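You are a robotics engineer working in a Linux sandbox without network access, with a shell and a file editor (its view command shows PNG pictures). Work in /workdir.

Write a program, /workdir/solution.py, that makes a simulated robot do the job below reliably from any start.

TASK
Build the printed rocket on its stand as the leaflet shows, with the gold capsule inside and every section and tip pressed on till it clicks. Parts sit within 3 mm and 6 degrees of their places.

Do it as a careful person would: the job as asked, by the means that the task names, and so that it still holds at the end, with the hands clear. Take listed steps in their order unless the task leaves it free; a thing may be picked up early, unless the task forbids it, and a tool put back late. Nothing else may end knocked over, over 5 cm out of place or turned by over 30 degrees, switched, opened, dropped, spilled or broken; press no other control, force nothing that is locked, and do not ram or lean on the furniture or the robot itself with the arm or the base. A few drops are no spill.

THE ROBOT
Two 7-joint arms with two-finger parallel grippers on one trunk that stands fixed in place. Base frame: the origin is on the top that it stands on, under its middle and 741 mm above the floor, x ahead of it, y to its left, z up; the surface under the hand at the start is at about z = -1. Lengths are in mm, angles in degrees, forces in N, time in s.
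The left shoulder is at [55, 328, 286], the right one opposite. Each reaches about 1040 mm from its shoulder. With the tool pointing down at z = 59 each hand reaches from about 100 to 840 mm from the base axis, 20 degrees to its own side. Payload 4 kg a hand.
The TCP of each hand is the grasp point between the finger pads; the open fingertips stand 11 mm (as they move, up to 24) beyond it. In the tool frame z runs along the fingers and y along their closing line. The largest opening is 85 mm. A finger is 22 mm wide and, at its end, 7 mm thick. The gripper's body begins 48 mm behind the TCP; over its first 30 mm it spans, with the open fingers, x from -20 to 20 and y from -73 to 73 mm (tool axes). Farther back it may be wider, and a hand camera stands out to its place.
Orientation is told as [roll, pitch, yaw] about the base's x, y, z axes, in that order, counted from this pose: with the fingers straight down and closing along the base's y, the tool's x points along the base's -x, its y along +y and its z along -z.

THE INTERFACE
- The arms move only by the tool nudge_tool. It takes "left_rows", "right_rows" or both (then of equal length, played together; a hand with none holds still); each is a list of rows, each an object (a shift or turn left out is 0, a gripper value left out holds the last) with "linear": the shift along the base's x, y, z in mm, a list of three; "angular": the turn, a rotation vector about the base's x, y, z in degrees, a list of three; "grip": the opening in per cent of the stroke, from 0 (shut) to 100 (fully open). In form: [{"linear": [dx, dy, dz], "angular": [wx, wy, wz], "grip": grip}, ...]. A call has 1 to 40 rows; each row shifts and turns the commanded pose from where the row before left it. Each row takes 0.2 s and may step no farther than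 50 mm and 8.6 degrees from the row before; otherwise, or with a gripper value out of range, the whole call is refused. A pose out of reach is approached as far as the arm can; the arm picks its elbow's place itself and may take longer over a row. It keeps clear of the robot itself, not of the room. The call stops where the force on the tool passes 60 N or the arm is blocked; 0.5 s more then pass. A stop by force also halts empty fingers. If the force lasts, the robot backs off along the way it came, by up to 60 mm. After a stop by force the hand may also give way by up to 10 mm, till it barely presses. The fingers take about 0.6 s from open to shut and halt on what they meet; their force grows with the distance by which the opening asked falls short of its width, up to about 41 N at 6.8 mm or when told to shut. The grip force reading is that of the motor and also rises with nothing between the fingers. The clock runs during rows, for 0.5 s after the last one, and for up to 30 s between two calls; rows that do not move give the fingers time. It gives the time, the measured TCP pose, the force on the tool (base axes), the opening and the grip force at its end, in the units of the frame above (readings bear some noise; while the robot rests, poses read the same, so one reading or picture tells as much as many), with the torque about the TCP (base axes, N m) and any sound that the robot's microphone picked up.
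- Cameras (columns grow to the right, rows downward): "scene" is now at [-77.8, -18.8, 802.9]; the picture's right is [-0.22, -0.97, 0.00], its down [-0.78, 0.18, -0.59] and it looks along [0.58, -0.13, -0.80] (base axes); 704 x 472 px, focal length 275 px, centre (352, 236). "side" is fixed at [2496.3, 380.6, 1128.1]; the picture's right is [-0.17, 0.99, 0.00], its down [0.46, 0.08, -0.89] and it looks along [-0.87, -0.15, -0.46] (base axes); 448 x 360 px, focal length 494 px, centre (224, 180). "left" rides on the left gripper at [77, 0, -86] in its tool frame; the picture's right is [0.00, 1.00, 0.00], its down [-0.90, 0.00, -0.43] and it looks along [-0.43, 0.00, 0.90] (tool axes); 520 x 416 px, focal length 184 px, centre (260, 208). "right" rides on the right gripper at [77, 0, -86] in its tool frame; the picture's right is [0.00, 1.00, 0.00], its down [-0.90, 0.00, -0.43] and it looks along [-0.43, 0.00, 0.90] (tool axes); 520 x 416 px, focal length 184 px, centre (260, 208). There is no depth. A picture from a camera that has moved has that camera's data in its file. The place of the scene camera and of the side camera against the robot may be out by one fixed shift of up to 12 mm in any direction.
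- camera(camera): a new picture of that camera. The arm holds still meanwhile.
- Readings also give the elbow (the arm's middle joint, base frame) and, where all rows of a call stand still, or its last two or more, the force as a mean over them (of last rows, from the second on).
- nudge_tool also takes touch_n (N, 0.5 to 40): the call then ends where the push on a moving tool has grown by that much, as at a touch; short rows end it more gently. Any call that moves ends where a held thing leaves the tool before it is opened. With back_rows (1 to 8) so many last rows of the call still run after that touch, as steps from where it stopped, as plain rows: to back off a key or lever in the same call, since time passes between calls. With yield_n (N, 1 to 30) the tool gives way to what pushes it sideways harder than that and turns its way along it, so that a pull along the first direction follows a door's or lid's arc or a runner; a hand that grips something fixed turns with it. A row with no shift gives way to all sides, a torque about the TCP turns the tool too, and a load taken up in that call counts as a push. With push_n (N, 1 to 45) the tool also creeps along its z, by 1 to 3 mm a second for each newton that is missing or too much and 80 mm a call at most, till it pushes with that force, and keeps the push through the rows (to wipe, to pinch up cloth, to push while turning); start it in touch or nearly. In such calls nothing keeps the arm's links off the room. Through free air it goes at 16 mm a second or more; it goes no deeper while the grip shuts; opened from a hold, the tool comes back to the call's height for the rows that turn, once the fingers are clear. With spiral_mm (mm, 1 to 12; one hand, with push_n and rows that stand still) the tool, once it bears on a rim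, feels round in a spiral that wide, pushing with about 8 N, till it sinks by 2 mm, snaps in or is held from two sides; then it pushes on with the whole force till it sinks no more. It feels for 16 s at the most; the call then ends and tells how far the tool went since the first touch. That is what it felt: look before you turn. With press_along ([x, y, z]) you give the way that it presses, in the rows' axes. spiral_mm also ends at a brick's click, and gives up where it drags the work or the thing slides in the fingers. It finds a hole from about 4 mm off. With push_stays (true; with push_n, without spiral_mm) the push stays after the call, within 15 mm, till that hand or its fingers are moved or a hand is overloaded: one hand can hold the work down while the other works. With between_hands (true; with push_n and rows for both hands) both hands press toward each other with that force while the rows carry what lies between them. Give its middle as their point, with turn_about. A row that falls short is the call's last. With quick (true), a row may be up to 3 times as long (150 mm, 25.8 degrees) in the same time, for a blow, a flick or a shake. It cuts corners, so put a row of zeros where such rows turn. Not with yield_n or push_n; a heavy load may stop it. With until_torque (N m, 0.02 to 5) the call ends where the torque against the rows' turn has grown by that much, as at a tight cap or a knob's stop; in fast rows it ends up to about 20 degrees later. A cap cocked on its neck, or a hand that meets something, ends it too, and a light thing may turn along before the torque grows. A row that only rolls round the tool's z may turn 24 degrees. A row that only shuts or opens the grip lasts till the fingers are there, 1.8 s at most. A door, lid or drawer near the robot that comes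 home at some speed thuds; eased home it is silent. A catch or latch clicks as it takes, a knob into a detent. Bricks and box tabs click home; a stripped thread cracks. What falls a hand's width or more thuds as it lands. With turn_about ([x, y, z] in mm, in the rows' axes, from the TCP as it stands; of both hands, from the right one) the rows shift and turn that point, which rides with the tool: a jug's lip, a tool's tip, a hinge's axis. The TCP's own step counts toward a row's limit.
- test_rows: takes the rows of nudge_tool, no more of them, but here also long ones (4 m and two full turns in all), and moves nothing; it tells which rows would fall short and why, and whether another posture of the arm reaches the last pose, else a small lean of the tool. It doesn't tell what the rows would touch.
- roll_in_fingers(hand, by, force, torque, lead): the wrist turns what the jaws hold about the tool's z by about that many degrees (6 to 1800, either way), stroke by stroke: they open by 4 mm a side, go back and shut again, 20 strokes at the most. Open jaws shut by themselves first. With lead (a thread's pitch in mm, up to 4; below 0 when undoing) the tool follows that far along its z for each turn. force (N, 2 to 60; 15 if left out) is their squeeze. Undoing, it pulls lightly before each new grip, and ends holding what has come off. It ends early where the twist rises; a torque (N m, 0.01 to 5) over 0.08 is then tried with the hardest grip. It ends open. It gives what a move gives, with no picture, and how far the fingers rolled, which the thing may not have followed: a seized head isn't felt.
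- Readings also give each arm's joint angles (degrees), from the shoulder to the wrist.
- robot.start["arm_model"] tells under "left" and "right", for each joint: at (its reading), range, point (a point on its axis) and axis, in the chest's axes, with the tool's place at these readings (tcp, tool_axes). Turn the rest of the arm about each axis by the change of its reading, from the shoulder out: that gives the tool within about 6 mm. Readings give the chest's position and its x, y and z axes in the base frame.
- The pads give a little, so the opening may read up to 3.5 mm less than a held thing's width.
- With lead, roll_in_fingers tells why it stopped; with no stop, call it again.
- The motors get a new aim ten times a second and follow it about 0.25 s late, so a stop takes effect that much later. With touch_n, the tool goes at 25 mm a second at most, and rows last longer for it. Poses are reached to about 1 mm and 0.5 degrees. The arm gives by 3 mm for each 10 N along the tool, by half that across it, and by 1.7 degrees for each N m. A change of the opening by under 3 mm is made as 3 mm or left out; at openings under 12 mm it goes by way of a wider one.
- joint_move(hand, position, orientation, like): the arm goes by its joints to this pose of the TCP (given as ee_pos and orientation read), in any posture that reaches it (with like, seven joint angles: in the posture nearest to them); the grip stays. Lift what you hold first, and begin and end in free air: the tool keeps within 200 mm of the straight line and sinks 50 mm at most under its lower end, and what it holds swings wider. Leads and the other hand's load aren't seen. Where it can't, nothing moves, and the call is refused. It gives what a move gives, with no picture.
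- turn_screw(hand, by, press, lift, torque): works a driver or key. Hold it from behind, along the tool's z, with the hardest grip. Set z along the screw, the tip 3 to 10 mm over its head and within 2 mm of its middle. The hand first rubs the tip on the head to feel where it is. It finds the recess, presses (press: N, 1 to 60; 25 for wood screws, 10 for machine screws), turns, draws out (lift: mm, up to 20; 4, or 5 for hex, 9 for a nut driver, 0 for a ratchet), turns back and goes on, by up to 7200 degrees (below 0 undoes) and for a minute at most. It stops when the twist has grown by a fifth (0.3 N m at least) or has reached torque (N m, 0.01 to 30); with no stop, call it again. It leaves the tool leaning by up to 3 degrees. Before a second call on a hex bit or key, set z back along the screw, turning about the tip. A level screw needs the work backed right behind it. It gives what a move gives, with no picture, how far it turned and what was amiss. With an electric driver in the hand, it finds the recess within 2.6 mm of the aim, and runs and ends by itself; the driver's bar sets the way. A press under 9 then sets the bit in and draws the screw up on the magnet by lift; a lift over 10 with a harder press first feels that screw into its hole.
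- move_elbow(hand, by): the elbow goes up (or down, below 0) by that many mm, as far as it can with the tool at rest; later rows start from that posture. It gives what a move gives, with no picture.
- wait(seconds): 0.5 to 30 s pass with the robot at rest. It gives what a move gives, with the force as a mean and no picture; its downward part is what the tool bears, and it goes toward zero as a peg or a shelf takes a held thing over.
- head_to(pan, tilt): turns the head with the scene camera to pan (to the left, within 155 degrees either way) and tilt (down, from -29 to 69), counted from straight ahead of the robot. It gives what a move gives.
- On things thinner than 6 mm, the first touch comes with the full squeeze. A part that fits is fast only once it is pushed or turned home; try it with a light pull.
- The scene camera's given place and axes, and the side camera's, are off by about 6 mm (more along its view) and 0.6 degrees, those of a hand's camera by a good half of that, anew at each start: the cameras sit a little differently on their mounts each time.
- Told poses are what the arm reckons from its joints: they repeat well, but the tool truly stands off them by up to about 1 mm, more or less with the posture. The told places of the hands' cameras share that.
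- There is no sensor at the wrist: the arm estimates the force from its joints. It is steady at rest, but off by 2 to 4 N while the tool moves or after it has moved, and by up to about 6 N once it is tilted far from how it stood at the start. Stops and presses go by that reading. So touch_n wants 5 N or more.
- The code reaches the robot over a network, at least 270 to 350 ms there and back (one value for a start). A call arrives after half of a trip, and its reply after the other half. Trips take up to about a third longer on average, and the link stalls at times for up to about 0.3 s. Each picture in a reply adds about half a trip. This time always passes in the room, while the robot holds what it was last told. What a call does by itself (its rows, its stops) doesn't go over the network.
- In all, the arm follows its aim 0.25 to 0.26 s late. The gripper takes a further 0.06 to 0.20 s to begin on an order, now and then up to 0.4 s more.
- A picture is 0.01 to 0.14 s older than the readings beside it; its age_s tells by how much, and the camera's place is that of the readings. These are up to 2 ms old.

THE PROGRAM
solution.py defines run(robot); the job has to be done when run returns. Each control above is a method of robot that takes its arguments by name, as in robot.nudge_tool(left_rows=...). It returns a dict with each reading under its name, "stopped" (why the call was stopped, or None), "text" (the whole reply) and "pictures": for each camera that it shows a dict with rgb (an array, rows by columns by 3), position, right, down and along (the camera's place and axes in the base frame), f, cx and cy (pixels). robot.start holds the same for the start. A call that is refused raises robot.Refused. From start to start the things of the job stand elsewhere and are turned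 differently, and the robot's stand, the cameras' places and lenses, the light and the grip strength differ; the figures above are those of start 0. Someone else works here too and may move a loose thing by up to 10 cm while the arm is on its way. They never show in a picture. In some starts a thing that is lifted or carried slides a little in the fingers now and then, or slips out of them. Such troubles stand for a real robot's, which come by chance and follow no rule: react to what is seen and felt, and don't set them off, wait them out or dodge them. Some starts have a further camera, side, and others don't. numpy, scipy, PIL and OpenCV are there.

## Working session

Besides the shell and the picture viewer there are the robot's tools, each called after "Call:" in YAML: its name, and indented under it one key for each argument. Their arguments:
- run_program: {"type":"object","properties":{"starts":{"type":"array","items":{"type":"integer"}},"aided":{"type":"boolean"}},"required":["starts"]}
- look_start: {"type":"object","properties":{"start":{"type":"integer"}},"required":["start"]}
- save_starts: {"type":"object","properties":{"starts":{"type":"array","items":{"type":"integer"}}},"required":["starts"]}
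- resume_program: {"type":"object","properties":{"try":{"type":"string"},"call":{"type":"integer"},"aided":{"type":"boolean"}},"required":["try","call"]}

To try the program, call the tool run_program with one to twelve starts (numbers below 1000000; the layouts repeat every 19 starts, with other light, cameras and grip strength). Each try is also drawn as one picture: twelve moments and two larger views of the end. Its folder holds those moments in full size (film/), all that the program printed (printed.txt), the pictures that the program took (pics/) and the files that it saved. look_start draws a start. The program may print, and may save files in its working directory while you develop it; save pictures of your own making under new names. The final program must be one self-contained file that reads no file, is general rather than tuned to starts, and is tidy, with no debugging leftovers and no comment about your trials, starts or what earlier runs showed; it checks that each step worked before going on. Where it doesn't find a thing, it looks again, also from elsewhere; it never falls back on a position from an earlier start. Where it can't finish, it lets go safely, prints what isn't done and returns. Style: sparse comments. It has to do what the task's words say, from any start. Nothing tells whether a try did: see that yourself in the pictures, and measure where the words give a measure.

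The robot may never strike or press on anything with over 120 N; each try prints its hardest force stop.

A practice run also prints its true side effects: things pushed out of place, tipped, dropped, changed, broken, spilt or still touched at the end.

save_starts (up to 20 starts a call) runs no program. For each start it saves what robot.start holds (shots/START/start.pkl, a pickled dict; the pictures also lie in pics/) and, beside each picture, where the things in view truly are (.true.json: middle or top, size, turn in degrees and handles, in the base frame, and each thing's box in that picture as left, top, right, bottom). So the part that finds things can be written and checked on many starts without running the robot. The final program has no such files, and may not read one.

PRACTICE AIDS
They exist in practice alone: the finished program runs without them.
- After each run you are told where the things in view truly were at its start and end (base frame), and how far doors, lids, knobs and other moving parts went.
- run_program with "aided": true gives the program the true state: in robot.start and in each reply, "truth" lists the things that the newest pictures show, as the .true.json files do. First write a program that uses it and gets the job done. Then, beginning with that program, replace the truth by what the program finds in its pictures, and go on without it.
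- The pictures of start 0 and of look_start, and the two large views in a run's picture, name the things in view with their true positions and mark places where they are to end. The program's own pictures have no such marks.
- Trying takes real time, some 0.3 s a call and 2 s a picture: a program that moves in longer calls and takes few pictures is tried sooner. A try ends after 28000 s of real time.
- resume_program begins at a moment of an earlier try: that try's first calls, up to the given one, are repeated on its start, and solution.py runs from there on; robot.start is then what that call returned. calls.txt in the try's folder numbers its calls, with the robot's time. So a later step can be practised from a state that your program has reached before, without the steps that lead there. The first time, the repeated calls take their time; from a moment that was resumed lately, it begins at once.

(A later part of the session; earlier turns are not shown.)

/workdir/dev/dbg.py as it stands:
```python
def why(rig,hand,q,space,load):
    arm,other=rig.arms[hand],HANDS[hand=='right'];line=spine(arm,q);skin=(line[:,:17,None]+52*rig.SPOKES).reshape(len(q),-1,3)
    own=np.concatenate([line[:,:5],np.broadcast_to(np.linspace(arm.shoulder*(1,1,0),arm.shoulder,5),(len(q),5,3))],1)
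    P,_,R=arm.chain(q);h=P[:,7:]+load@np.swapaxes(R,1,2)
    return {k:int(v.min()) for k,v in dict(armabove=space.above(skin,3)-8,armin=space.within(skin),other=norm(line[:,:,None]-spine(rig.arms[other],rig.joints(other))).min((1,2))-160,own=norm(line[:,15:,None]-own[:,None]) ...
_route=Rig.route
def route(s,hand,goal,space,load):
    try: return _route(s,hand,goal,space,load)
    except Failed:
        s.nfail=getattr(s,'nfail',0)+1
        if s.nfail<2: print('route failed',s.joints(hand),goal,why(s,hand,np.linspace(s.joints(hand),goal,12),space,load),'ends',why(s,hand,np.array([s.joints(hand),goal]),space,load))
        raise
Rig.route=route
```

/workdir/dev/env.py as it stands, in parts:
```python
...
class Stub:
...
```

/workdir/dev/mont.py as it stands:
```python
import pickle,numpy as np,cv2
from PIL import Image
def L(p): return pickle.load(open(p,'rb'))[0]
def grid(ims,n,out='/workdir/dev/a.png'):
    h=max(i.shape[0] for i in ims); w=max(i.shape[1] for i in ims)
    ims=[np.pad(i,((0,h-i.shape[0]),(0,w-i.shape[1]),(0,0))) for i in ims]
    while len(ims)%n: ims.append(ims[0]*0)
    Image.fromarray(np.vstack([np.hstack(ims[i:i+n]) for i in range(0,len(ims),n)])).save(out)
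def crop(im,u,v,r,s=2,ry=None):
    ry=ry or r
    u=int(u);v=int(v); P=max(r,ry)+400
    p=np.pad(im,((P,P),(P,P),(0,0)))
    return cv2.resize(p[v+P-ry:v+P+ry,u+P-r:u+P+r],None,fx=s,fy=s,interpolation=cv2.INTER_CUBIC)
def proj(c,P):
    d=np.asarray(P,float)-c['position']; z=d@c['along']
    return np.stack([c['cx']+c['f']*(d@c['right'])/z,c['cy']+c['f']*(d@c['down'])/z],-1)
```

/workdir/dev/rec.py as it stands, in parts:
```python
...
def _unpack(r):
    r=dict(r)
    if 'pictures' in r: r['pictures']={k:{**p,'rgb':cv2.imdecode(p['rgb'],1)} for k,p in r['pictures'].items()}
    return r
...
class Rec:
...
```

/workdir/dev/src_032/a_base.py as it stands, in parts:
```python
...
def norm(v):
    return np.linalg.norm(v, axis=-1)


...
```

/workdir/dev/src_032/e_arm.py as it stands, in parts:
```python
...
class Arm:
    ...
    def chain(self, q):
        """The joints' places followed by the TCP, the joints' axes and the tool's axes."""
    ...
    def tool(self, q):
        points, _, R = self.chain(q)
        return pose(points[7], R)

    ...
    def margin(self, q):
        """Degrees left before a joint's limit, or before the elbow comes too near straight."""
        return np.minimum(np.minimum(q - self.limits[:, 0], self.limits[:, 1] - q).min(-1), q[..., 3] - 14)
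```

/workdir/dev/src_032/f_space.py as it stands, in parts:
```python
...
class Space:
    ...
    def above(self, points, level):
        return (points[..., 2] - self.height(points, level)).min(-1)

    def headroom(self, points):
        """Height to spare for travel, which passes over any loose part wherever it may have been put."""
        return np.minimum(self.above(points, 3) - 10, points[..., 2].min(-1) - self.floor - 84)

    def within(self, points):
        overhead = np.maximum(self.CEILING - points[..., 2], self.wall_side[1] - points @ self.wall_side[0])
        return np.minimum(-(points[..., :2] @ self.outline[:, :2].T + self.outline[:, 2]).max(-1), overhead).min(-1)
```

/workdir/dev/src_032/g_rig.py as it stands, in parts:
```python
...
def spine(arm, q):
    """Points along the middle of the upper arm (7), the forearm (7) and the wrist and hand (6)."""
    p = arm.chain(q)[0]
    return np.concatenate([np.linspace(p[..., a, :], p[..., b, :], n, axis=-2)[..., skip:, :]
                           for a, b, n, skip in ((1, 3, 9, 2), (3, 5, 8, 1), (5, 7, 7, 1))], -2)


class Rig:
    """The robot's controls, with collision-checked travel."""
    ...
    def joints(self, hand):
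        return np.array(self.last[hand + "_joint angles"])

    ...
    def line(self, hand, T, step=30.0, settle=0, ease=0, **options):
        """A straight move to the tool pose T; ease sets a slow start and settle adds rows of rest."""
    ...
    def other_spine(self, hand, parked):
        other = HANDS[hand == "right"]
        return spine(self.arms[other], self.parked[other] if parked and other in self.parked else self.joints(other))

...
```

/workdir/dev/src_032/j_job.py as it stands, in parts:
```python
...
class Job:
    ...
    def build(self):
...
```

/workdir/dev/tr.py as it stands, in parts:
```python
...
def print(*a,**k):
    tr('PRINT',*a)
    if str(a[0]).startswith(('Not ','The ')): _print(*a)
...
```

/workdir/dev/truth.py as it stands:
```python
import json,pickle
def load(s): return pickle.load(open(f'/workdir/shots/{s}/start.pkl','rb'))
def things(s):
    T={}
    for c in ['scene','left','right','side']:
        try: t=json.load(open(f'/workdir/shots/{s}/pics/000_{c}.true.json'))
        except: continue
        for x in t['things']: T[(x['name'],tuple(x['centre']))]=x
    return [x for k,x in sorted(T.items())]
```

```bash
cd /workdir && dev/sm.sh 033; cat runs/033_start9/printed.txt | head -40; grep -n "" runs/033_start9/trace.txt | tail -60 | cut -c1-200
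```

```text
== 033_start10
|32:tai R0/0 |52:fin L8/7 |87:fin L8/8 |108:fin L7/8 |130:fin L15/15 |154:col L0/0 *12 p20/1.0 |178:boo L7/7 |198:boo L22/22 |218:tip L56/60 p14/1.3 *18 p36/4.6 |251:tip R56/60 p14/0.8 *21 p36/5.0 |292:tan R0/0 p20/0.0 press *31 p44/1.3 |336:ban R0/0 p20/0.0 press *25 p44/1.5 |378:cab R23/23 p20/-0.2 press *24 p44/1.4 |420:cap R0/0 |441:nos L32/60 <457 T [-0.8 -0.  -1.4] tilt 0/0 nose cone> p20/-0.1 press *31 p44/1.9 <506 The rocket is built.>
== 033_start11
|26:tai R15/15 |48:fin R0/0 |68:fin R0/0 REPLAN |71:fin R8/7 |105:fin R0/0 |126:fin R0/0 REPLAN |129:fin R0/0 |162:col R8/7 <174 T [ 0.1 -0.5  1.9] tilt 0/0 collar> <176 T [ 0.2 -0.2  1.5] tilt 0/0 collar> p20/0.1 press *21 p44/1.3 |202:boo R15/15 <211 T [-0.4 -0.5  1.3] tilt 0/0 booster> |226:boo R23/23 <240 T [-0.3 -0.6  1.4] tilt 0/1 booster> <242 T [ 0.1 -0.1  1.9] tilt 0/1 booster> |248:tip R59/55 <266 T [-1.1  0.7  1.9] tilt 0/0 booster tip> <268 T [-1.5  0.6  1.7] tilt 0/0 booster tip> p14/0.8 *26 p36/5.2 |286:tip R56/60 <298 T [0.4 1.3 0.8] tilt 114/114 booster tip> <303 T [ 0.3 -1.4  1.9] tilt 0/1 booster tip> <305 T [ 0.5 -0.9  1.3] tilt 0/1 booster tip> p14/0.7 *22 p36/5.2 |322:tan R0/0 <332 T [-0.6  0.2  1.4] tilt 0/0 tank section> <337 T [-0.2  0.2  1.6] tilt 0/0 tank section> p20/-0.1 press *21 p44/1.2 |363:ban R0/0 p20/-0.1 press *29 p44/1.1 |405:cab R0/0 <415 T [-0.6  0.   1.5] tilt 0/0 cabin section> <418 T [-0.6  0.1  1.6] tilt 0/0 cabin section> <420 T [-0.7 -0.   1.7] tilt 0/0 cabin section> p20/-0.1 press *35 p44/1.2 |449:cap R8/7 <464 T [-0.6 -0.4  1.4] tilt 0/0 capsule> |470:nos L35/60 <495 T [-0.9 -0.7  1.4] tilt 92/92 nose cone> <501 T [-1.8 -0.8  0.3] tilt 0/1 nose cone> *17 p20/1.2 <R fin [ 1.5  0.2 -1.5] 0.8 seen 155 score 0.77> <R cabin [ 1.6  0.1 -1.2] 1.4 seen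 176 score 0.71> <R nose [ 2.1  0.5 -0.4] 0.4 seen 251 score 0.72> <528 The rocket is built.>
== 033_start12
|31:tai R23/23 |54:fin R15/15 <68 T [1.4 0.1 1. ] tilt 0/1 fin> |74:fin R15/15 <86 T [0.7 1.  1.2] tilt 0/0 fin> <88 T [0.3 0.9 1.4] tilt 0/0 fin> |94:fin R7/8 |115:fin R0/0 |136:col R0/0 p20/0.1 press *24 p44/1.4 |178:boo R15/15 |200:boo R8/7 |220:tip L56/60 p14/0.8 *19 p36/4.7 |268:tip stage L49/44 |293:tip <297 tip: no free way for the left arm> |298:tip <305 tip: no free way for the left arm> |306:tip <307 tip: no free way for the left arm> |308:tip R1/0 <336 T [ 0.2 -0.1  1.5] tilt 1/0 booster tip> <340 T [ 0.3 -0.5  1.5] tilt 0/2 booster tip> <342 T [ 0.6 -0.3  2.1] tilt 0/2 booster tip> p14/2.2 *8 p36/1.5 |355:tan R8/8 *17 p20/1.2 |381:ban R0/0 p20/0.0 press *35 p44/1.1 |425:cab R0/0 p20/0.1 press *23 p44/1.2 |468:cap R0/0 |490:nos R35/60 p20/-0.3 press *35 p44/1.6 <R fin [ 1.6  0.  -2. ] 1.4 seen 184 score 0.69> <550 The rocket is built.>
== 033_start13
|28:tai R8/7 |48:fin R8/7 SLID |69:fin R8/8 <79 T [-0.5  0.1  1.5] tilt 0/0 fin> |90:fin R15/15 <99 T [ 1.7 -1.1  0.4] tilt 0/0 fin> <102 T [1.6 0.8 1.8] tilt 0/0 fin> <104 T [1.5 0.6 2. ] tilt 0/0 fin> p12/0.0 |115:fin R8/7 SLID |136:col R0/0 *20 p20/1.1 |162:boo R7/8 |187:boo R15/15 |219:tip R54/60 p14/2.6 *18 p36/3.1 |250:tip stage R1/1 SLID <260 T [ -3.1   6.1 -12.4] tilt 126/114 booster tip> <264 T [ -5.6  -7.6 -10.5] tilt 114/102 booster tip> |267:tip L61/55 REPLAN |285:tip L56/60 SLID <308 T [-0.4 -0.6 -2.3] tilt 109/114 booster tip> SLID <312 T [ 1.4  2.6 -0.7] tilt 1/6 booster tip> <314 T [1.3 2.8 0.1] tilt 0/5 booster tip> <316 T [1.2 2.9 0.4] tilt 0/5 booster tip> p14/0.0 <325 T [0.8 3.1 0.9] tilt 0/6 booster tip> p15/1.2 *24 p36/4.5 |343:tan R45/45 *19 p20/1.4 |374:ban R15/15 p20/-0.2 press *28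 p44/1.3 |417:cab R37/38 p20/-0.4 press *34 p44/1.3 |462:cap R0/0 |484:nos R35/60 SLID <494 T [ 0.1 -1.5 -2.8] tilt 90/92 nose cone> <498 T [ 1.2 -2.5  1.2] tilt 0/2 nose cone> SLID <500 T [-1.   2.1 -0.9] tilt 1/2 nose cone> <502 T [-1.1  1.9 -0.8] tilt 0/3 nose cone> p20/0.3 press *25 p44/0.5 <544 The rocket is built.>
== 033_start8
|29:tai R0/0 <38 T [ 1.7 -0.8  0.1] tilt 0/0 tail section> <41 T [ 1.4 -1.3  0.7] tilt 0/0 tail section> <43 T [ 1.2 -0.9  1. ] tilt 0/0 tail section> |49:fin R0/0 <59 T [1.3 0.5 0.7] tilt 0/0 fin> |70:fin R0/0 <82 T [ 1.3 -1.4  1.2] tilt 0/0 fin> <84 T [ 1.4 -1.5  1.1] tilt 0/0 fin> |91:fin R0/0 <100 T [1.1 0.4 1.2] tilt 0/0 fin> |112:fin R7/7 REPLAN |115:fin R15/15 <136 T [ 0.4 -1.6  1.1] tilt 0/0 fin> |145:col R8/8 *18 p20/1.2 |170:boo R7/7 <179 T [ 0.6 -1.5  0.5] tilt 0/0 booster> <184 T [ 0.6 -1.4  0.4] tilt 0/0 booster> |190:boo R15/15 <204 T [ 0.4 -1.5 -0.1] tilt 0/0 booster> |212:tip R54/60 p14/1.8 *14 p36/3.0 |256:tip R59/55 <266 T [1.8 0.7 0.4] tilt 114/114 booster tip> <271 T [ 1.  -1.   0.7] tilt 0/1 booster tip> p14/2.4 *13 p36/3.1 |286:tan R0/0 p20/-0.1 press *25 p44/0.9 |328:ban R22/23 SLID p20/0.0 press *24 p44/1.5 |371:cab R0/0 p20/-0.2 press *22 p44/1.2 |414:cap R0/0 |434:nos R40/52 SLID <451 T [ 1.  -1.4 -0. ] tilt 11/11 nose cone> <463 nose: it slipped out of the fingers> |466:nos search press *21 p44/1.7 <R fin [-1.   2.3  2.1] 0.6 seen 214 score 0.75> <504 Not sure: the fin seems 3.2 mm and 1 degrees off its place.> <R booster [-0.3  0.8  2.8] 0.4 seen 198 score 0.75> <508 The rocket is built.>
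== 033_start9
|27:tai R15/15 |48:fin R0/0 |69:fin R0/0 |90:fin R0/0 |111:fin R0/0 |132:col R8/8 *14 p20/1.1 |157:boo R7/7 |178:boo R30/30 SLID <191 T [0.9 0.8 1.8] tilt 2/2 booster> <193 T [0.9 0.8 1.6] tilt 0/0 booster> <195 T [ 1.1 -0.1  1.9] tilt 0/0 booster> p12/0.0 |206:tip L59/55 <209 tip: no free way for the left arm> |210:tip L59/55 <211 tip: no free way for the left arm> |212:tip L59/55 <213 tip: no free way for the left arm> |214:tip L59/55 <215 tip: no free way for the left arm> |216:tip L59/55 <217 tip: no free way for the left arm> |218:tip L59/55 <219 tip: no free way for the left arm> |220:tip L59/55 <221 tip: no free way for the left arm> |222:tip L59/55 <223 tip: no free way for the left arm> |224:tip L59/55 <225 tip: no free way for the left arm> |226:tip L59/55 <227 tip: no free way for the left arm> |228:tip L59/55 <229 tip: no free way for the left arm> |230:tip L59/55 <231 tip: no free way for the left arm> |232:tip L59/55 <233 tip: no free way for the left arm> |234:tip L59/55 <235 tip: no free way for the left arm> <237 Not done, still to be put on: tip, tip, tank, band, cabin, capsule, nose>
Not done, still to be put on: tip, tip, tank, band, cabin, capsule, nose
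156:[212] calibrate 
157:[213] PRINT tip: no free way for the left arm
158:[213] recover 
159:[214] add =========== tip
160:[214] pick tip [ 326.  -119.2    9. ] yaw 12.0 tilt 114.0 q0.80 left cost 193 lean 59/55 w 21.6
161:[214] calibrate 
162:[215] PRINT tip: no free way for the left arm
163:[215] recover 
164:[216] add =========== tip
165:[216] pick tip [ 326.  -119.2    9. ] yaw 12.0 tilt 114.0 q0.80 left cost 193 lean 59/55 w 21.6
166:[216] calibrate 
167:[217] PRINT tip: no free way for the left arm
168:[217] recover 
169:[218] add =========== tip
170:[218] pick tip [ 326.  -119.2    9. ] yaw 12.0 tilt 114.0 q0.80 left cost 193 lean 59/55 w 21.6
171:[218] calibrate 
172:[219] PRINT tip: no free way for the left arm
173:[219] recover 
174:[220] add =========== tip
175:[220] pick tip [ 326.  -119.2    9. ] yaw 12.0 tilt 114.0 q0.80 left cost 193 lean 59/55 w 21.6
176:[220] calibrate 
177:[221] PRINT tip: no free way for the left arm
178:[221] recover 
179:[222] add =========== tip
180:[222] pick tip [ 326.  -119.2    9. ] yaw 12.0 tilt 114.0 q0.80 left cost 193 lean 59/55 w 21.6
181:[222] calibrate 
182:[223] PRINT tip: no free way for the left arm
183:[223] recover 
184:[224] add =========== tip
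185:[224] pick tip [ 326.  -119.2    9. ] yaw 12.0 tilt 114.0 q0.80 left cost 193 lean 59/55 w 21.6
186:[224] calibrate 
187:[225] PRINT tip: no free way for the left arm
188:[225] recover 
189:[226] add =========== tip
190:[226] pick tip [ 326.  -119.2    9. ] yaw 12.0 tilt 114.0 q0.80 left cost 193 lean 59/55 w 21.6
191:[226] calibrate 
192:[227] PRINT tip: no free way for the left arm
193:[227] recover 
194:[228] add =========== tip
195:[228] pick tip [ 326.  -119.2    9. ] yaw 12.0 tilt 114.0 q0.80 left cost 193 lean 59/55 w 21.6
196:[228] calibrate 
197:[229] PRINT tip: no free way for the left arm
198:[229] recover 
199:[230] add =========== tip
200:[230] pick tip [ 326.  -119.2    9. ] yaw 12.0 tilt 114.0 q0.80 left cost 193 lean 59/55 w 21.6
201:[230] calibrate 
202:[231] PRINT tip: no free way for the left arm
203:[231] recover 
204:[232] add =========== tip
205:[232] pick tip [ 326.  -119.2    9. ] yaw 12.0 tilt 114.0 q0.80 left cost 193 lean 59/55 w 21.6
206:[232] calibrate 
207:[233] PRINT tip: no free way for the left arm
208:[233] recover 
209:[234] add =========== tip
210:[234] pick tip [ 326.  -119.2    9. ] yaw 12.0 tilt 114.0 q0.80 left cost 193 lean 59/55 w 21.6
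211:[234] calibrate 
212:[235] PRINT tip: no free way for the left arm
213:[235] recover 
214:[237] PRINT Not done, still to be put on: tip, tip, tank, band, cabin, capsule, nose
215:[237] cpu 60
```

```bash
cd /workdir/dev && cat tr.py; cat rec.py; cat env.py; cat sm.sh
```

```text
# ---- dev tracing
import traceback
_TF=[None,None]
def tr(*a):
    R=_TF[1];s=f'[{R.n if R else 0}] '+' '.join(str(x) for x in a)
    if _TF[0]: _TF[0].write(s+'\n');_TF[0].flush()
def _wrap(cls,name,before=None,after=None):
    f=getattr(cls,name)
    def g(s,*a,**k):
        t=time.process_time()
        if before: tr(name,before(s,*a,**k))
        r=f(s,*a,**k)
        if after: tr(' '+name,'->',after(s,r,*a,**k),*(['cpu %.0f'%(time.process_time()-t)] if time.process_time()-t>3 else []))
        return r
    setattr(cls,name,g)
def _b(b): return f'{b.kind} {b.p} yaw {heading(b.T[:3,0]):.1f} tilt {angle_between(b.axis,Z):.1f} q{b.quality:.2f}'
def _st(s,h): return f"at {s.tool(h)[:3,3]} F {s.force(h)} op {s.opening(h):.1f} t {s.last['clock']:.0f} {s.last.get('heard') or ''} {str(s.last['stopped'] or '')[:50]}"
_PEND=[]
def _dump():
    while _PEND:
        n,J,v=_PEND.pop();S=J.scene
        t=_TF[1].truth;t=t['things'] if isinstance(t,dict) else t
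        for b in S.held if t else ():
            m=apply(v.tool,S.middle(b))+v.drift;x=min(t,key=lambda x:norm(m-x['centre']));a=angle_between(v.tool[:3,:3]@b.axis,Z)
            if 1.5<norm(m-x['centre'])<25 or abs(a-x['tilt'])>1.6: tr('TRUTH held err',m-x['centre'],'tilt %.0f/%d'%(a,x['tilt']),x['name'])
        with open('states.pkl','ab') as f: pickle.dump((n,dict(S.mounts),S.scale,S.floor,{g:[(b.kind,b.T,b.hand) for b in getattr(S,g)] for g in('loose','held','built')},[b.T for b in S.leaflet],[b.T for b in S.racks],v.hand,v.tool,v.drift,v.opening),f)
def install():
    _wrap(Job,'add',lambda s,k:'=========== '+k)
    _wrap(Job,'survey',None,lambda s,r:'\n   '.join([f'scale {s.scene.scale:.3f} floor {s.scene.floor:.1f}']+[_b(b) for b in s.scene.built+s.scene.loose]))
    _wrap(Job,'pick',lambda s,b,p,sp:f'{_b(b)} {p.hand} cost {p.cost:.0f} lean {angle_between(p.source[:3,2],-Z):.0f}/{angle_between(p.target[:3,2],-Z):.0f} w {p.width:.1f}',lambda s,r,*a:f'{r} '+_st(s.rig,s.hand))
    _wrap(Job,'check_held',None,lambda s,r,v:f'{r} {s.scene.held[0].p} ax {s.scene.held[0].axis*57.3} score {s.scene.held[0].score:.2f}/{s.firm:.2f}')
    _wrap(Job,'sight_rocket',None,lambda s,r,v,*a:f'{s.match:.2f} drift {v.drift} stand {s.scene.built[0].p[:2]} {heading(s.scene.built[0].T[:3,0]):.1f} own {(r.p-a[0].p)[:2]} {to_rotvec(r.T[:3,:3]@a[0].T[:3,:3].T)[2]:.1f}')
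    _wrap(Job,'verify',None,lambda s,r,b,*a:'%s %.2f'%s.fitted)
    for n in ('press','stage','recover','search','set_down','calibrate','drag','find_rocket'): _wrap(Job,n,lambda s,*a,**k:'')
    _wrap(Scene,'confirm',None,lambda s,r,b,*a:f'{r} '+_b(b))
    _wrap(Rig,'lower',None,lambda s,r,h,T,*a,**k:f'short {r:.1f} off {(s.tool(h)-T)[:2,3]} '+_st(s,h))
    _wrap(Rig,'push',None,lambda s,r,h,T,f,*a,**k:f'{f} sunk {r:.1f} off {(s.tool(h)-T)[:2,3]} '+_st(s,h))
    _wrap(Job,'inspect',None,lambda s,r,k,*a:f'{r} '+' | '.join(_b(b) for b in s.scene.loose if b.kind==k))
    Job.reviewed=lambda s,*a:tr('  REVIEW',*a)
    look=Job.look
    def l2(s):
        _dump();v=look(s);_PEND.append((_TF[1].n,s,v));return v
    Job.look=l2
    note=Rig.note
    def n2(s,h,reply,aim):
        _dump()
        if reply.get('heard'): tr('HEARD',reply['heard'],reply[h+'_contact_force'])
        return note(s,h,reply,aim)
    Rig.note=n2
_print=print
def print(*a,**k):
    tr('PRINT',*a)
    if str(a[0]).startswith(('Not ','The ')): _print(*a)
_run=run
_done=[]
def run(robot,**k):
    if not _done: install();_done.append(1)
    _TF[0]=open('trace.txt','w');_TF[1]=R=Rec(robot,**k)
    try: _run(R)
    except EndOfLog as e: tr('END',e)
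    except BaseException:
        tr(traceback.format_exc());_print(traceback.format_exc().split('\n')[-2])
    _dump();tr('cpu %.0f'%time.process_time())

# ---- dev recorder
import pickle, os, time
np.set_printoptions(precision=1,suppress=True,linewidth=170)
def _pack(r):
    r=dict(r)
    if 'pictures' in r: r['pictures']={k:{**p,'rgb':cv2.imencode('.png',p['rgb'])[1]} for k,p in r['pictures'].items() if k in HANDS or 'arm_model' in r or len(r['pictures'])==1}
    return r
def _unpack(r):
    r=dict(r)
    if 'pictures' in r: r['pictures']={k:{**p,'rgb':cv2.imdecode(p['rgb'],1)} for k,p in r['pictures'].items()}
    return r
def read_log(path):
    out=[]
    with open(path,'rb') as f:
        while True:
            try: out.append(pickle.load(f))
            except EOFError: return out
class EndOfLog(BaseException): pass
class Rec:
    class Refused(Exception): pass
    def __init__(s,robot,log=None,upto=None,save='log.pkl'):
        s.robot=robot;s.old=read_log(log) if log else [];s.f=open(save,'wb') if save else None;s.n=0;s.truth=None
        if upto is not None:
            k=[i for i,e in enumerate(s.old) if e[3]==upto][0];s.old=s.old[:k+1]
        e=s.old.pop(0) if s.old else ('start',{},_pack(robot.start),0)
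        s.start=_unpack(e[2]);s.put(e)
    def put(s,e):
        if s.f: pickle.dump(e,s.f);s.f.flush()
    def __getattr__(s,name):
        def call(**k):
            if s.old:
                e=s.old.pop(0)
                if e[0]!=name: raise EndOfLog(f'diverged at {e[3]}: {name} vs {e[0]}')
            elif s.robot is None: raise EndOfLog('end')
            else:
                try: e=(name,k,_pack(getattr(s.robot,name)(**k)),s.n+1)
                except s.robot.Refused as x: e=(name,k,str(x),s.n)
            s.n=e[3];s.put(e)
            if name=='camera': s.truth=e[2].get('truth')
            if isinstance(e[2],str): raise s.Refused(e[2])
            return _unpack(e[2])
        return call
import glob
for _f in sorted(glob.glob('/workdir/dev/src/*.py'))+['/workdir/dev/rec.py']: exec(compile(open(_f).read(),_f,'exec'))
from mont import grid,crop
from truth import load,things
NAME={'rocket stand':'stand','tail section':'tail','booster tip':'tip','tank section':'tank','cabin section':'cabin','nose cone':'nose'}
def true_bodies(n,flip=180):
    T=things(n%19);st=[t for t in T if t['name']=='rocket stand'][0];s=st['size'][0]/124;z0=st['foot_top_z'][0];B=[]
    for t in T:
        k=NAME.get(t['name'],t['name']);R=rot(Z,t['yaw']+(flip if t['tilt']>45 else 0))@rot(Y,t['tilt'])
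        B.append(Body(k,pose(np.array(t['centre'])-R@SHAPES[k].middle*s,R)))
    return B,s,z0
def show(b): return f'{b.kind} {b.p} yaw {heading(b.T[:3,0]):.1f} tilt {angle_between(b.axis,Z):.1f} score {b.score:.2f}'
class Stub:
    def __init__(s,start): s.start=start
def log_views(path):
    L=read_log(path);rig=Rig(Stub(_unpack(L[0][2])));V=[rig.view(h,rig.last['pictures'][h]) for h in HANDS]
    for e in L[1:]:
        if isinstance(e[2],str): continue
        if e[0]=='camera': V.append(rig.view(e[1]['camera'],_unpack(e[2])['pictures'][e[1]['camera']]));V[-1].n=e[3]
        else: rig.last=e[2]
    return rig,V
PAL={'wood':(190,170,140),'white':(255,255,255),'dark':(60,60,90),'red':(255,0,0),'gold':(150,110,0),'orange':(255,120,0),'yellow':(255,255,0),'green':(0,200,0),'blue':(0,0,255)}
def classes(v):
    im=np.zeros_like(v.rgb)
    for k,c in PAL.items(): im[v.colours[k]]=c
    return im
def patch(S,v,centre,bodies=(),r=24,z=5,others=None,img=None):
    uv=S.project(v,centre)
    if (uv<0).any() or (uv>v.size).any(): return None
    im=crop(v.rgb if img is None else img,uv[0],uv[1],r,z).copy();o=np.array([int(uv[0])-r,int(uv[1])-r])
    for b in bodies:
        e=S.visible_edges(v,b,[*(S.bodies() if others is None else others),*v.held,Body(gripper(v.opening),np.eye(4),v.hand)])
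        for p in v.pixels(apply(S.to_camera(v,b),e[0])): cv2.circle(im,np.int32((p-o+.5)*z),1 if z>4 else 0,(0,255,255),-1)
    return im
def compare(S,found,B,s):
    out=[]
    for b in found:
        t=min((t for t in B if t.kind==b.kind),key=lambda t:norm(apply(t.T,t.shape.middle*s)-S.middle(b)));d=norm(apply(t.T,t.shape.middle*s)-S.middle(b))
        a=abs(angle_between(b.axis,Z)-angle_between(t.axis,Z));per={'stand':180,'tail':90,'fin':360}.get(b.kind)
        if per: a=max(a,abs(wrap(heading(b.T[:3,0])-heading(t.T[:3,0]),per)))
        b.bad=d>4 or a>8;t.hit=getattr(t,'hit',0) or d<15
        out.append('%s %.2f'%(b.kind[:3],b.quality)+(' !!%.0fmm/%.0f'%(d,a) if b.bad else ''))
    return ' '.join(out)+' MISSING '*any(not getattr(t,'hit',0) for t in B)+' '.join(t.kind for t in B if not getattr(t,'hit',0))
def states(run,want=None):
    run=glob.glob(f'/workdir/runs/{run}*')[0];ST={e[0]:e for e in read_log(run+'/states.pkl')}
    with open(run+'/log.pkl','rb') as f:
        e0=pickle.load(f);rig=Rig(Stub(_unpack(e0[2])));S0=Scene({},[a.shoulder for a in rig.arms.values()])
        while True:
            try: e=pickle.load(f)
            except EOFError: return
            if e[3] not in ST or (want and not want(ST[e[3]])): continue
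            n,mounts,scale,floor,G,leaf,racks,hand,tool,drift,op=ST[e[3]]
            S=__import__('copy').copy(S0);S.mounts,S.scale,S.floor=mounts,scale,floor
            for g in G: setattr(S,g,[Body(*b) for b in G[g]])
            S.leaflet=[Body(LEAFLET,T) for T in leaf];S.racks=[Body(RACK,T) for T in racks]
            v=View(hand,_unpack(e[2])['pictures'][hand],tool,op);v.drift=drift;v.held=S.held;v.truth=e[2].get('truth');yield n,S,v
#!/bin/bash
# sm.sh RUNPREFIX : compact summary
for d in /workdir/runs/$1*; do echo "== $(basename $d)"; python3 - $d <<'PY'
import sys,re
out=[]
for l in open(sys.argv[1]+'/trace.txt'):
    m=re.match(r'\[(\d+)\]\s+(\w+) ?(.*)',l)
    if not m:
        if 'Error' in l or 'File' in l: out.append('\n'+l.strip())
        continue
    n,k,r=m.groups()
    if k=='add': out.append(f'|{n}:'+r.split()[-1][:3])
    elif k=='pick' and not r.startswith('->'): out.append(('L' if ' left ' in r else 'R')+re.search(r'lean (\S+)',r)[1])
    elif k=='pick' and 'False' in r: out.append('REPLAN')
    elif k in('stage','drag','search','press','find_rocket'): out.append(k)
    elif k=='push': out.append('p%s/%s'%re.match(r'-> (\d+) sunk (\S+)',r).groups())
    elif k=='HEARD': out.append('*'+r.split()[0].replace('snap','')+'%.0f'%float(r.split()[-1][:-1]))
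    elif k=='PRINT': out.append(f'<{n} {r}>')
    elif k=='TRUTH': out.append(f'<{n} T {r[9:]}>')
    elif k=='check_held' and 'True' in r: out.append('SLID')
    elif k=='verify' and float(r.split('] ')[1].split()[0])<0.55: out.append('v'+r[2:])
    elif k=='sight_rocket' and float(r.split()[1])<0.47: out.append(f'match{n}:'+r.split()[1])
    elif k=='REVIEW':
        v=[float(x) for x in re.findall(r'-?\d+\.?\d*',r)]
        if v[4]>0 and (sum(x*x for x in v[:3])>4 or v[3]>3 or v[5]<.42): out.append(f'<R {r}>')
print(' '.join(out))
PY
done
```

```bash
cd /workdir/dev && cat lg.py xr.py t3.py two.sh; python3 lg.py 033_start9 0 8; python3 lg.py 033_start9 204 212; python3 lg.py 033_start12 290 312
```

```text
# lg.py RUN a b : calls a..b
import sys,glob,pickle,numpy as np
np.set_printoptions(precision=1,suppress=True)
run=glob.glob(f'/workdir/runs/{sys.argv[1]}*')[0];a,b=map(int,sys.argv[2:4])
with open(run+'/log.pkl','rb') as f:
    while True:
        try: e=pickle.load(f)
        except EOFError: break
        if e[3]>b: break
        if e[3]<a: continue
        k=dict(e[1]);h=k.pop('camera',None) or k.pop('hand',None) or ('left' if 'left_rows' in k else 'right');rows=k.pop(h+'_rows',None);r=e[2]
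        d=f"{len(rows)}r {np.sum([x.get('linear',(0,0,0)) for x in rows],0)} g{rows[0].get('grip','')} "+' '.join(f'{x}={np.round(y,2)}' for x,y in k.items()) if rows else e[0]+(' '+str(np.array(k['like']).round()) if 'like' in k else '')
        if isinstance(r,str): print(e[3],d,r);continue
        if e[0]=='camera': print(e[3],'camera');continue
        print(e[3],h[0],d,'->',r[h+'_ee_pos'],'F',r.get(h+'_mean force',r[h+'_contact_force']),'op',r[h+'_opening'],r.get('heard') or '',(r['stopped'] or '').replace('stopped in ','').replace('the force on the tool','F')[:int(sys.argv[4]) if len(sys.argv)>4 else 140])

def mkrig(robot,run):
    with open(f'/workdir/runs/{run}/log.pkl','rb') as f: e=pickle.load(f)
    class S: start=_unpack(e[2])
    rig=Rig(S);rig.robot=robot;rig.last=robot.nudge_tool(right_rows=[{},{},{}],left_rows=[{},{},{}]);rig.aims={h:rig.tool(h) for h in HANDS}
    return rig
def near(rig,xy,word='booster',r=30):
    t=rig.last['truth'];t=t['things'] if isinstance(t,dict) else t
    return ' '.join('%s%s/%d'%(x['name'][-3:],np.int32(x['centre']),x['tilt']) for x in t if word in x['name'] and np.hypot(*(np.array(x['centre'][:2])-xy))<r)
exec(open('env.py').read());exec(open('fake.py').read());exec(open('dbg.py').read())
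import sys
LEAF={0:(478,178,92),1:(543,154,87),2:(622,152,91),3:(430,141,90),4:(530,275,88),5:(405,111,95),6:(576,166,100),7:(465,206,94),8:(523,198,103),9:(527,215,106),10:(426,113,87),11:(587,116,84),12:(507,144,95),13:(662,125,91),14:(540,88,90),15:(538,22,-5),16:(531,-125,7),17:(580,197,94),18:(491,119,90)}
def dry(n,seed=0,verbose=False):
    B,s,z0=true_bodies(n);R=Fake(n);R.state['stopped']=None;J=Job(R);S=J.scene;rng=np.random.default_rng(n+100*seed);t0=time.time()
    def fl(v): S.leaflet=[Body(LEAFLET,pose((*LEAF[n][:2],z0),rot(Z,LEAF[n][2])))]
    def fs(v): S.scale,S.floor=s,z0;S.built=[b for b in B if b.kind=='stand'];S.built[0].T[2,3]=z0
    def fm(v,l=0):
        for b in B:
            if b.kind!='stand' and b.kind in S.missing():
                Rr=rot(Z,rng.uniform(0,360))@RESTS[b.kind][0] if b.kind in('tip','nose') else b.T[:3,:3]
                b=S.resting(b.kind,Rr,S.middle(b),RACK_HEIGHT*(b.kind=='fin'));b.sure=True;S.loose.append(b);S.racks+=S.rack(b)
    S.find_leaflet,S.find_stand,S.find_missing=fl,fs,fm;S.refresh=lambda v:0;S.confirm=lambda *a:True
    def fit(pairs,*a,**k):
        for v,b in pairs: b.score=.8;b.seen=100
    S.fit=fit;out=[];pk=J.pick
    def pick(body,plan,space):
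        out.append('%s%s%.0f/%.0f(%.0f)'%(body.kind[:3],'L' if plan.hand=='left' else ':',angle_between(plan.source[:3,2],-Z),angle_between(plan.target[:3,2],-Z),plan.cost));R.width=plan.width;out[-1]=out[-1].replace('(',str(inv(plan.grasp)[::2,3].round())*bool(body.kind=='tip' and plan.cost>100)+'(');return pk(body,plan,space)
    J.pick=pick;pr=J.press
    def press(b,*a): R.width=0;pr(b,*a);out.append('p%s%.0f'%(J.hand[0],angle_between(J.rig.tool(J.hand)[:3,2],-Z)))
    def push(*a,**k): J.rig.snapped=a[2]>40;return 2
    J.rig.push=push
    def pr2(b,*a):
        if b.kind in('tip','nose'): press(b,*a)
        J.rig.snapped=True
    J.press=pr2
    def insp(kind,spot,body=None): body.sure=True;body.T=S.resting(kind,np.eye(3),spot).T;return True
    J.inspect=insp;J.verify=lambda b:1.0
    J.rig.lower=(lambda f:lambda h,T,*a:(f(h,T,*a),1.5)[1])(J.rig.lower)
    try: J.build()
    except Failed as e: out.append('FAILED '+str(e))
    print(n,' '.join(o for o in out if verbose or o[0]=='F' or 'L' in o or (o[-1]==')' and float(o[o.index('(')+1:-1])>{'tip':100,'nos':130}.get(o[:3],70))),len([o for o in out if o[-1]==')']),'clock %.0f cpu %.0f'%(R.state['clock'],time.time()-t0),flush=True);return J,R
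if __name__=='__main__':
    for n in map(int,sys.argv[2:]): dry(n,int(sys.argv[1]))
#!/bin/bash
export OMP_NUM_THREADS=1; cd /workdir/dev
timeout 560 python3 t3.py $1 0 2 4 6 8 10 12 14 16 18 > o1.txt 2>&1 &
timeout 560 python3 t3.py $1 1 3 5 7 9 11 13 15 17 > o2.txt 2>&1; wait; cat o1.txt o2.txt | uniq | grep -v "^ "
0 r start -> [488.5, -239.1, 304.5] F [0.0, 0.0, 0.0] op 85.1  
1 r 1r [0.  0.  2.5] g  -> [488.2, -239.2, 306.9] F [-0.1, -0.1, -0.3] op 85.1  
2 l 3r [ 0.   0.  63.2] g  -> [168.1, 328.9, 308.0] F [1.1, -0.8, -1.9] op 85.1  
3 l joint_move [  0. -31.   0. 126.   0.  82.   0.] -> [168.2, 329.0, 307.7] F [1.0, -0.7, -1.6] op 85.1  
4 camera
5 r 1r [0 0 0] g100.0  -> [488.2, -239.2, 306.7] F [-0.13, -0.14, -0.28] op 85.1  
6 r joint_move [-11.  21. -35.  78.  12.  84. 127.] -> [490.1, -235.4, 340.7] F [0.5, 0.7, -0.9] op 85.1  
7 camera
8 r joint_move [  2.   5.   0. 100. -10.  91. 149.] -> [309.8, -264.0, 327.9] F [0.2, 0.7, -0.2] op 85.1  
204 r 1r [0 0 0] g34.35294117647059  -> [420.2, 24.9, 89.7] F [0.07, -1.1, 1.91] op 30.1  
205 r 4r [ 0.   0.  33.9] g  -> [419.9, 24.9, 123.9] F [0.7, -0.3, 0.4] op 30.1  
206 camera
207 r joint_move [  67.   28.   77.  103.   13.   69. -109.] -> [417.6, -426.6, 315.8] F [1.0, -0.4, 0.3] op 30.1  
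208 r joint_move [ 72.  16. 152. 114.  -8.  80. -97.] -> [160.4, -527.8, 324.7] F [2.3, 1.1, 0.8] op 30.1  
209 l 1r [0 0 0] g100.0  -> [168.2, 329.0, 307.7] F [0.89, -0.75, -1.42] op 85.1  
210 l 1r [0 0 0] g100.0  -> [168.2, 329.0, 307.7] F [0.85, -0.75, -1.44] op 85.1  
211 l 1r [0 0 0] g100.0  -> [168.2, 329.0, 307.7] F [0.88, -0.75, -1.42] op 85.1  
212 l 1r [0 0 0] g100.0  -> [168.2, 329.0, 307.7] F [0.88, -0.77, -1.45] op 85.1  
290 l 4r [  0.1   0.1 -74.9] g  -> [137.9, 105.3, 36.8] F [-2.4, 0.1, 2.9] op 21.9  
291 l 9r [  0.   0. -15.] g touch_n=6 -> [138.0, 105.2, 22.7] F [-1.8, -0.2, 6.3] op 21.9  
292 l 1r [0 0 0] g35.17647058823529  -> [137.9, 105.1, 22.3] F [-2.36, -0.57, 5.54] op 30.3  
293 l 9r [ 0.   0.  88.9] g  -> [138.9, 105.2, 110.9] F [-2.7, 1.7, 0.1] op 30.3  
294 l 1r [0 0 0] g100.0  -> [138.8, 105.2, 110.7] F [-2.82, 1.68, -0.09] op 85.2  
295 l joint_move [ 47.  32. -16. 108.   0.  72.  72.] -> [167.8, 93.8, 148.2] F [-2.0, 0.5, 0.6] op 85.2  
296 l joint_move [ 32.  31. -29. 114.   6.  56. 147.] -> [202.2, 77.4, 117.8] F [-0.8, 2.4, 2.0] op 85.2  
297 camera
298 l 1r [0 0 0] g100.0  -> [202.3, 77.4, 117.9] F [-0.78, 2.33, 1.98] op 85.2  
299 l 1r [0 0 0] g100.0  -> [202.3, 77.4, 117.9] F [-0.78, 2.33, 2.01] op 85.2  
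300 l joint_move [ 32.  31. -29. 114.   6.  56. 147.] -> [202.3, 77.4, 117.9] F [-0.8, 2.4, 2.0] op 85.2  
301 camera
302 l joint_move [   5.   46. -103.  125.   44.   84.  130.] -> [183.1, 131.1, 196.9] F [-1.0, 0.9, -0.3] op 85.2  
303 l joint_move [  65.   59. -109.  141.   51.   97.  160.] -> [59.5, 134.4, 153.5] F [1.9, 0.9, 0.2] op 85.2  
304 l joint_move [  63.   58. -108.  133.   49.   99.  162.] -> [45.9, 120.9, 176.2] F [-0.2, 0.0, 0.3] op 85.2  
305 camera
306 l 1r [0 0 0] g100.0  -> [45.9, 120.9, 176.1] F [-0.17, -0.32, 0.63] op 85.2  
307 l 1r [0 0 0] g100.0  -> [45.9, 120.9, 176.1] F [-0.15, -0.32, 0.62] op 85.2  
308 l 1r [0 0 0] g100.0  -> [45.9, 120.9, 176.1] F [-0.16, -0.31, 0.58] op 85.2  
309 l 1r [0 0 0] g100.0  -> [45.9, 120.9, 176.1] F [-0.14, -0.29, 0.59] op 85.2  
310 l joint_move [  47.   50. -113.  131.   44.  104.  171.] -> [110.1, 128.1, 224.9] F [-0.5, -0.5, -1.5] op 85.2  
311 l joint_move [  15.   58. -116.  121.   45.  110.  172.] -> [210.5, 150.4, 237.3] F [-2.1, 0.5, 0.5] op 85.2  
312 l joint_move [ 18.  39. -51. 114.  20.  59. 130.] -> [202.5, 77.4, 117.5] F [-1.1, 1.3, 2.5] op 85.2  
```

View /workdir/runs/033_start9/film.png

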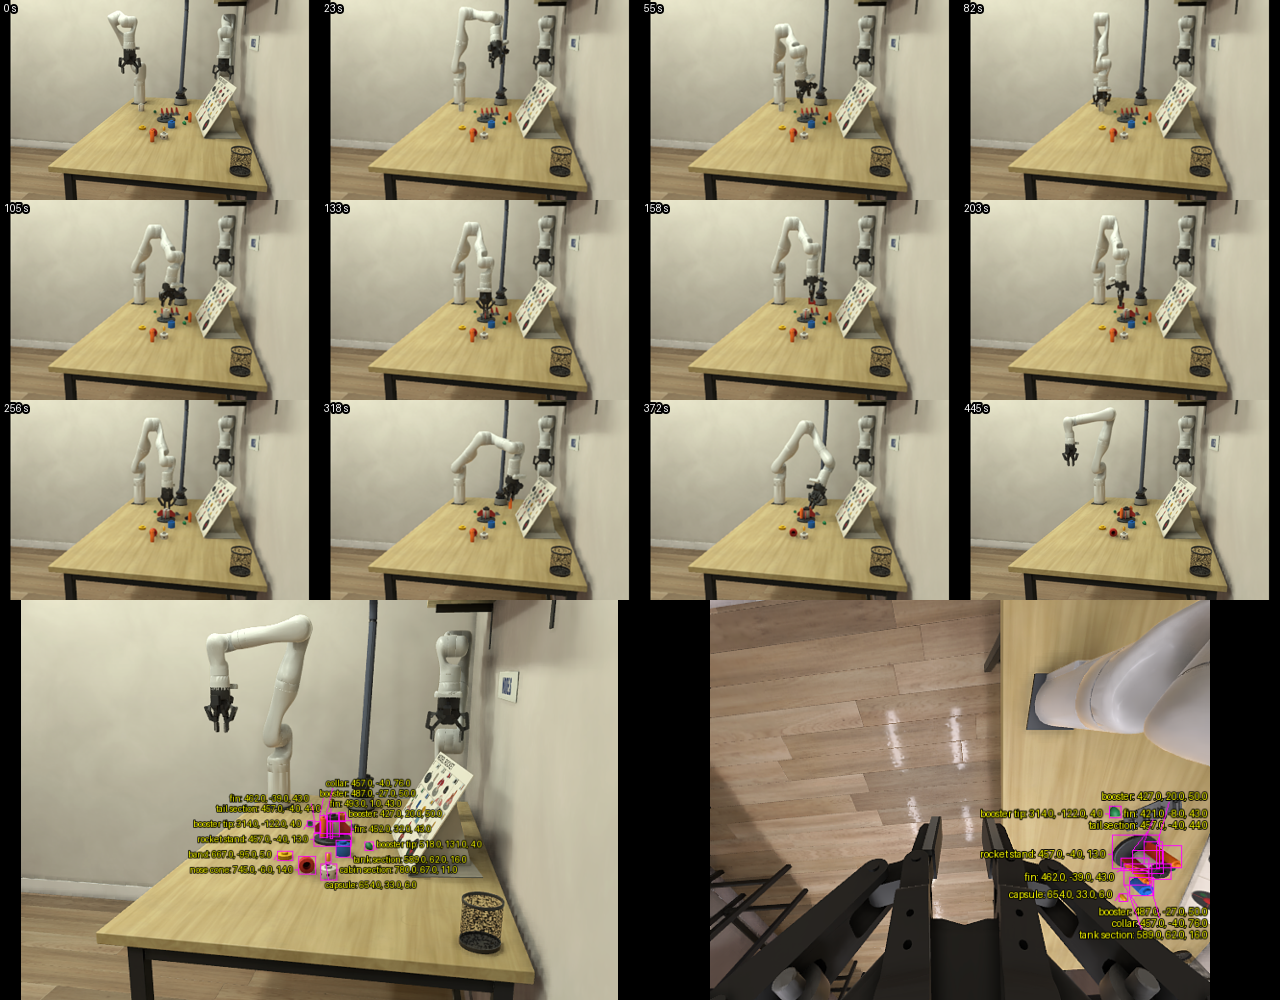

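```bash
cd /workdir/dev && cat > rp.py <<'E'
# replay(run, upto): runs the program on a log and returns the Job as it stands at that call
exec(open('env.py').read())
def replay(run,upto):
    run=glob.glob(f'/workdir/runs/{run}*')[0]
    R=Rec(None,run+'/log.pkl',upto,None);J=Job(R)
    try: J.build()
    except EndOfLog as e: print('END',R.n,e)
    return J
E
cat > d1.py <<'E'
exec(open('rp.py').read())
import sys
fails=[]
r0=Rig.route
def route(s,hand,goal,space,load):
    try: return r0(s,hand,goal,space,load)
    except Failed:
        fails.append((hand,s.joints(hand),goal,space,load,{k:v for k,v in s.last.items() if k!='pictures'},dict(s.parked)));raise
Rig.route=route
J=replay(sys.argv[1],int(sys.argv[2]))
for f in fails: print(f[0],f[1],f[2],J.rig.arms[f[0]].tool(f[2])[:3,3])
import pickle;pickle.dump(fails,open(f'fails_{sys.argv[1]}.pkl','wb'))
E
export OMP_NUM_THREADS=1; (python3 d1.py 033_start9 210 > o1.txt 2>&1 &  python3 d1.py 033_start12 308 > o2.txt 2>&1; wait); cat o1.txt o2.txt
```

```text
tip: no free way for the left arm
END 210 end
left [  0.1 -31.1   0.1 126.4   0.   82.3   0. ] [-158.3  -35.4  154.8   97.6   18.4   51.2  -24.4] [416.   20.6 125.2]
tip: no free way for the left arm
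tip: no free way for the left arm
tip: no free way for the left arm
END 308 end
left [ 29.4  31.9 -31.8 114.4   7.5  55.9 144.8] [  62.5   57.8 -108.2  132.9   48.7   99.3  162.4] [ 45.9 120.9 176.1]
left [  62.8   58.4 -108.6  133.    48.7   99.9  161.9] [124.   28.9  64.5 127.5 -18.3  58.8  43.6] [130.9 128.1 138.3]
left [  62.8   58.4 -108.6  132.9   48.7   99.9  161.9] [ 17.7  38.6 -51.1 113.9  20.4  58.8 130.2] [202.4  77.2 117.7]
```

```bash
cd /workdir/dev && cat > d2.py <<'E'
exec(open('env.py').read())
import pickle,sys
def cases():
  for f in sorted(glob.glob('fails_*.pkl')):
    run=f[6:-4]
    with open(f'/workdir/runs/{run}/log.pkl','rb') as g: e=pickle.load(g)
    for hand,a,b,space,load,last,parked in pickle.load(open(f,'rb')):
        rig=Rig(Stub(_unpack(e[2])));rig.last,rig.parked=last,parked
        yield run,rig,hand,a,b,space,load
def parts(s,hand,q,space,load):
    arm=s.arms[hand];line=spine(arm,q);skin=(line[:,:17,None]+52*s.SPOKES).reshape(len(q),-1,3)
    own = np.concatenate([line[:, :5], np.broadcast_to(np.linspace(arm.shoulder * (1, 1, 0), arm.shoulder, 5), (len(q), 5, 3))], 1)
    points,_,R=arm.chain(q);sk=points[:,7:]+load@np.swapaxes(R,1,2)
    return np.array([space.above(skin, 3) - 8, space.within(skin),((norm(line[:, :, None] - s.other_spine(hand, False)) - s.RADII).min(2) - s.RADII).min(1),(norm(line[:, 15:, None] - own[:, None]).min(2) - s.RADII[15:]).min(1) - 48,space.headroom(sk),space.within(sk),10*(arm.margin(q)-3),*points[:,7].T,*points[:,3].T]).T
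if __name__=='__main__':
  for run,rig,hand,a,b,space,load in cases():
    print(run,space.wall_side,len(load));print(parts(rig,hand,np.linspace(a,b,9),space,load).round().astype(int))
E
python3 d2.py
```

```text
033_start12 (array([-0.,  1.,  0.]), np.float64(78.0)) 1323
[[ 120   21  226  175   22  259  272  202   78  117  254  228  645]
 [ 117   34  175  149   24  204  250  138  101  121  263  204  632]
 [ 113   47  143  116   20  159  228   97  130  130  268  179  619]
 [  94   62  136   86   32  122  206   75  156  141  271  153  604]
 [-392   78  152   69   47  105  183   68  173  151  270  126  588]
 [-563   93  178   63   53   97  160   69  177  158  266  100  571]
 [-549   61  185   51   60   94  137   68  168  164  259   73  554]
 [-504   32  179   45   52   80  114   62  147  169  249   48  535]
 [ 103   15  164   37   22   69   91   46  121  176  235   23  515]]
033_start12 (array([-0.,  1.,  0.]), np.float64(78.0)) 1323
[[ 102   15  163   36   22   69   90   46  121  176  235   20  511]
 [-542   -8  134   28   63   73   97   80  175  162  184   13  534]
 [-593   -8  122   17  -52   65  104  101  223  168  136   15  555]
 [-655   14  129   -8  -67   41  111  105  258  178   90   25  574]
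 [-671   52  150  -19  -80   30  117   95  277  177   49   41  592]
 [-661   58  178  -23  -93   56  124   83  273  163   13   64  608]
 [-580   42  171    1  -46   76  131   79  243  142  -15   91  624]
 [-328   28  159   56 -261  128  138   94  191  129  -36  121  638]
 [ 121   14  165  111   43  178  145  131  128  138  -49  152  652]]
033_start12 (array([-0.,  1.,  0.]), np.float64(78.0)) 1323
[[ 102   15  163   36   22   69   91   46  121  176  235   20  511]
 [-488   38  182   48   45   82  115   59  138  169  258   47  527]
 [-539   70  189   58   63   97  138   66  150  163  278   76  541]
 [-520   91  178   71   55  104  162   70  153  157  293  106  556]
 [-263   83  152   88   49  119  186   75  148  150  304  137  569]
 [ 104   75  138  108   42  138  209   87  133  142  311  168  582]
 [ 122   67  145  130   14  175  233  110  113  133  314  199  595]
 [ 110   59  176  152   28  211  257  148   92  124  313  230  606]
 [ 113   48  225  174   22  259  281  202   77  118  309  259  618]]
033_start9 (array([-0.,  1.,  0.]), 150) 1323
[[ 120   -8  413   13  106   22  156  169  329  308 -157  336  646]
 [ 120  -73  419   59  232 -114  192  173  436  329 -148  262  645]
 [ 120 -148  345   96  234 -203  228   78  535  338 -115  195  644]
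 [ 119 -144  274  131  221 -211  264  -89  543  330  -61  143  643]
 [ 119 -104  216  164  192 -151  300 -240  418  301    7  111  641]
 [-325 -119  189  191  149 -176  336 -275  196  257   83  102  639]
 [-609    3  116  216 -732  -41  372 -140  -18  205  159  119  636]
 [ 117   32   56  235   58  198  335  130 -100  156  227  161  634]
 [ 116   36  286  249   36  261  137  416   21  125  278  225  630]]
```

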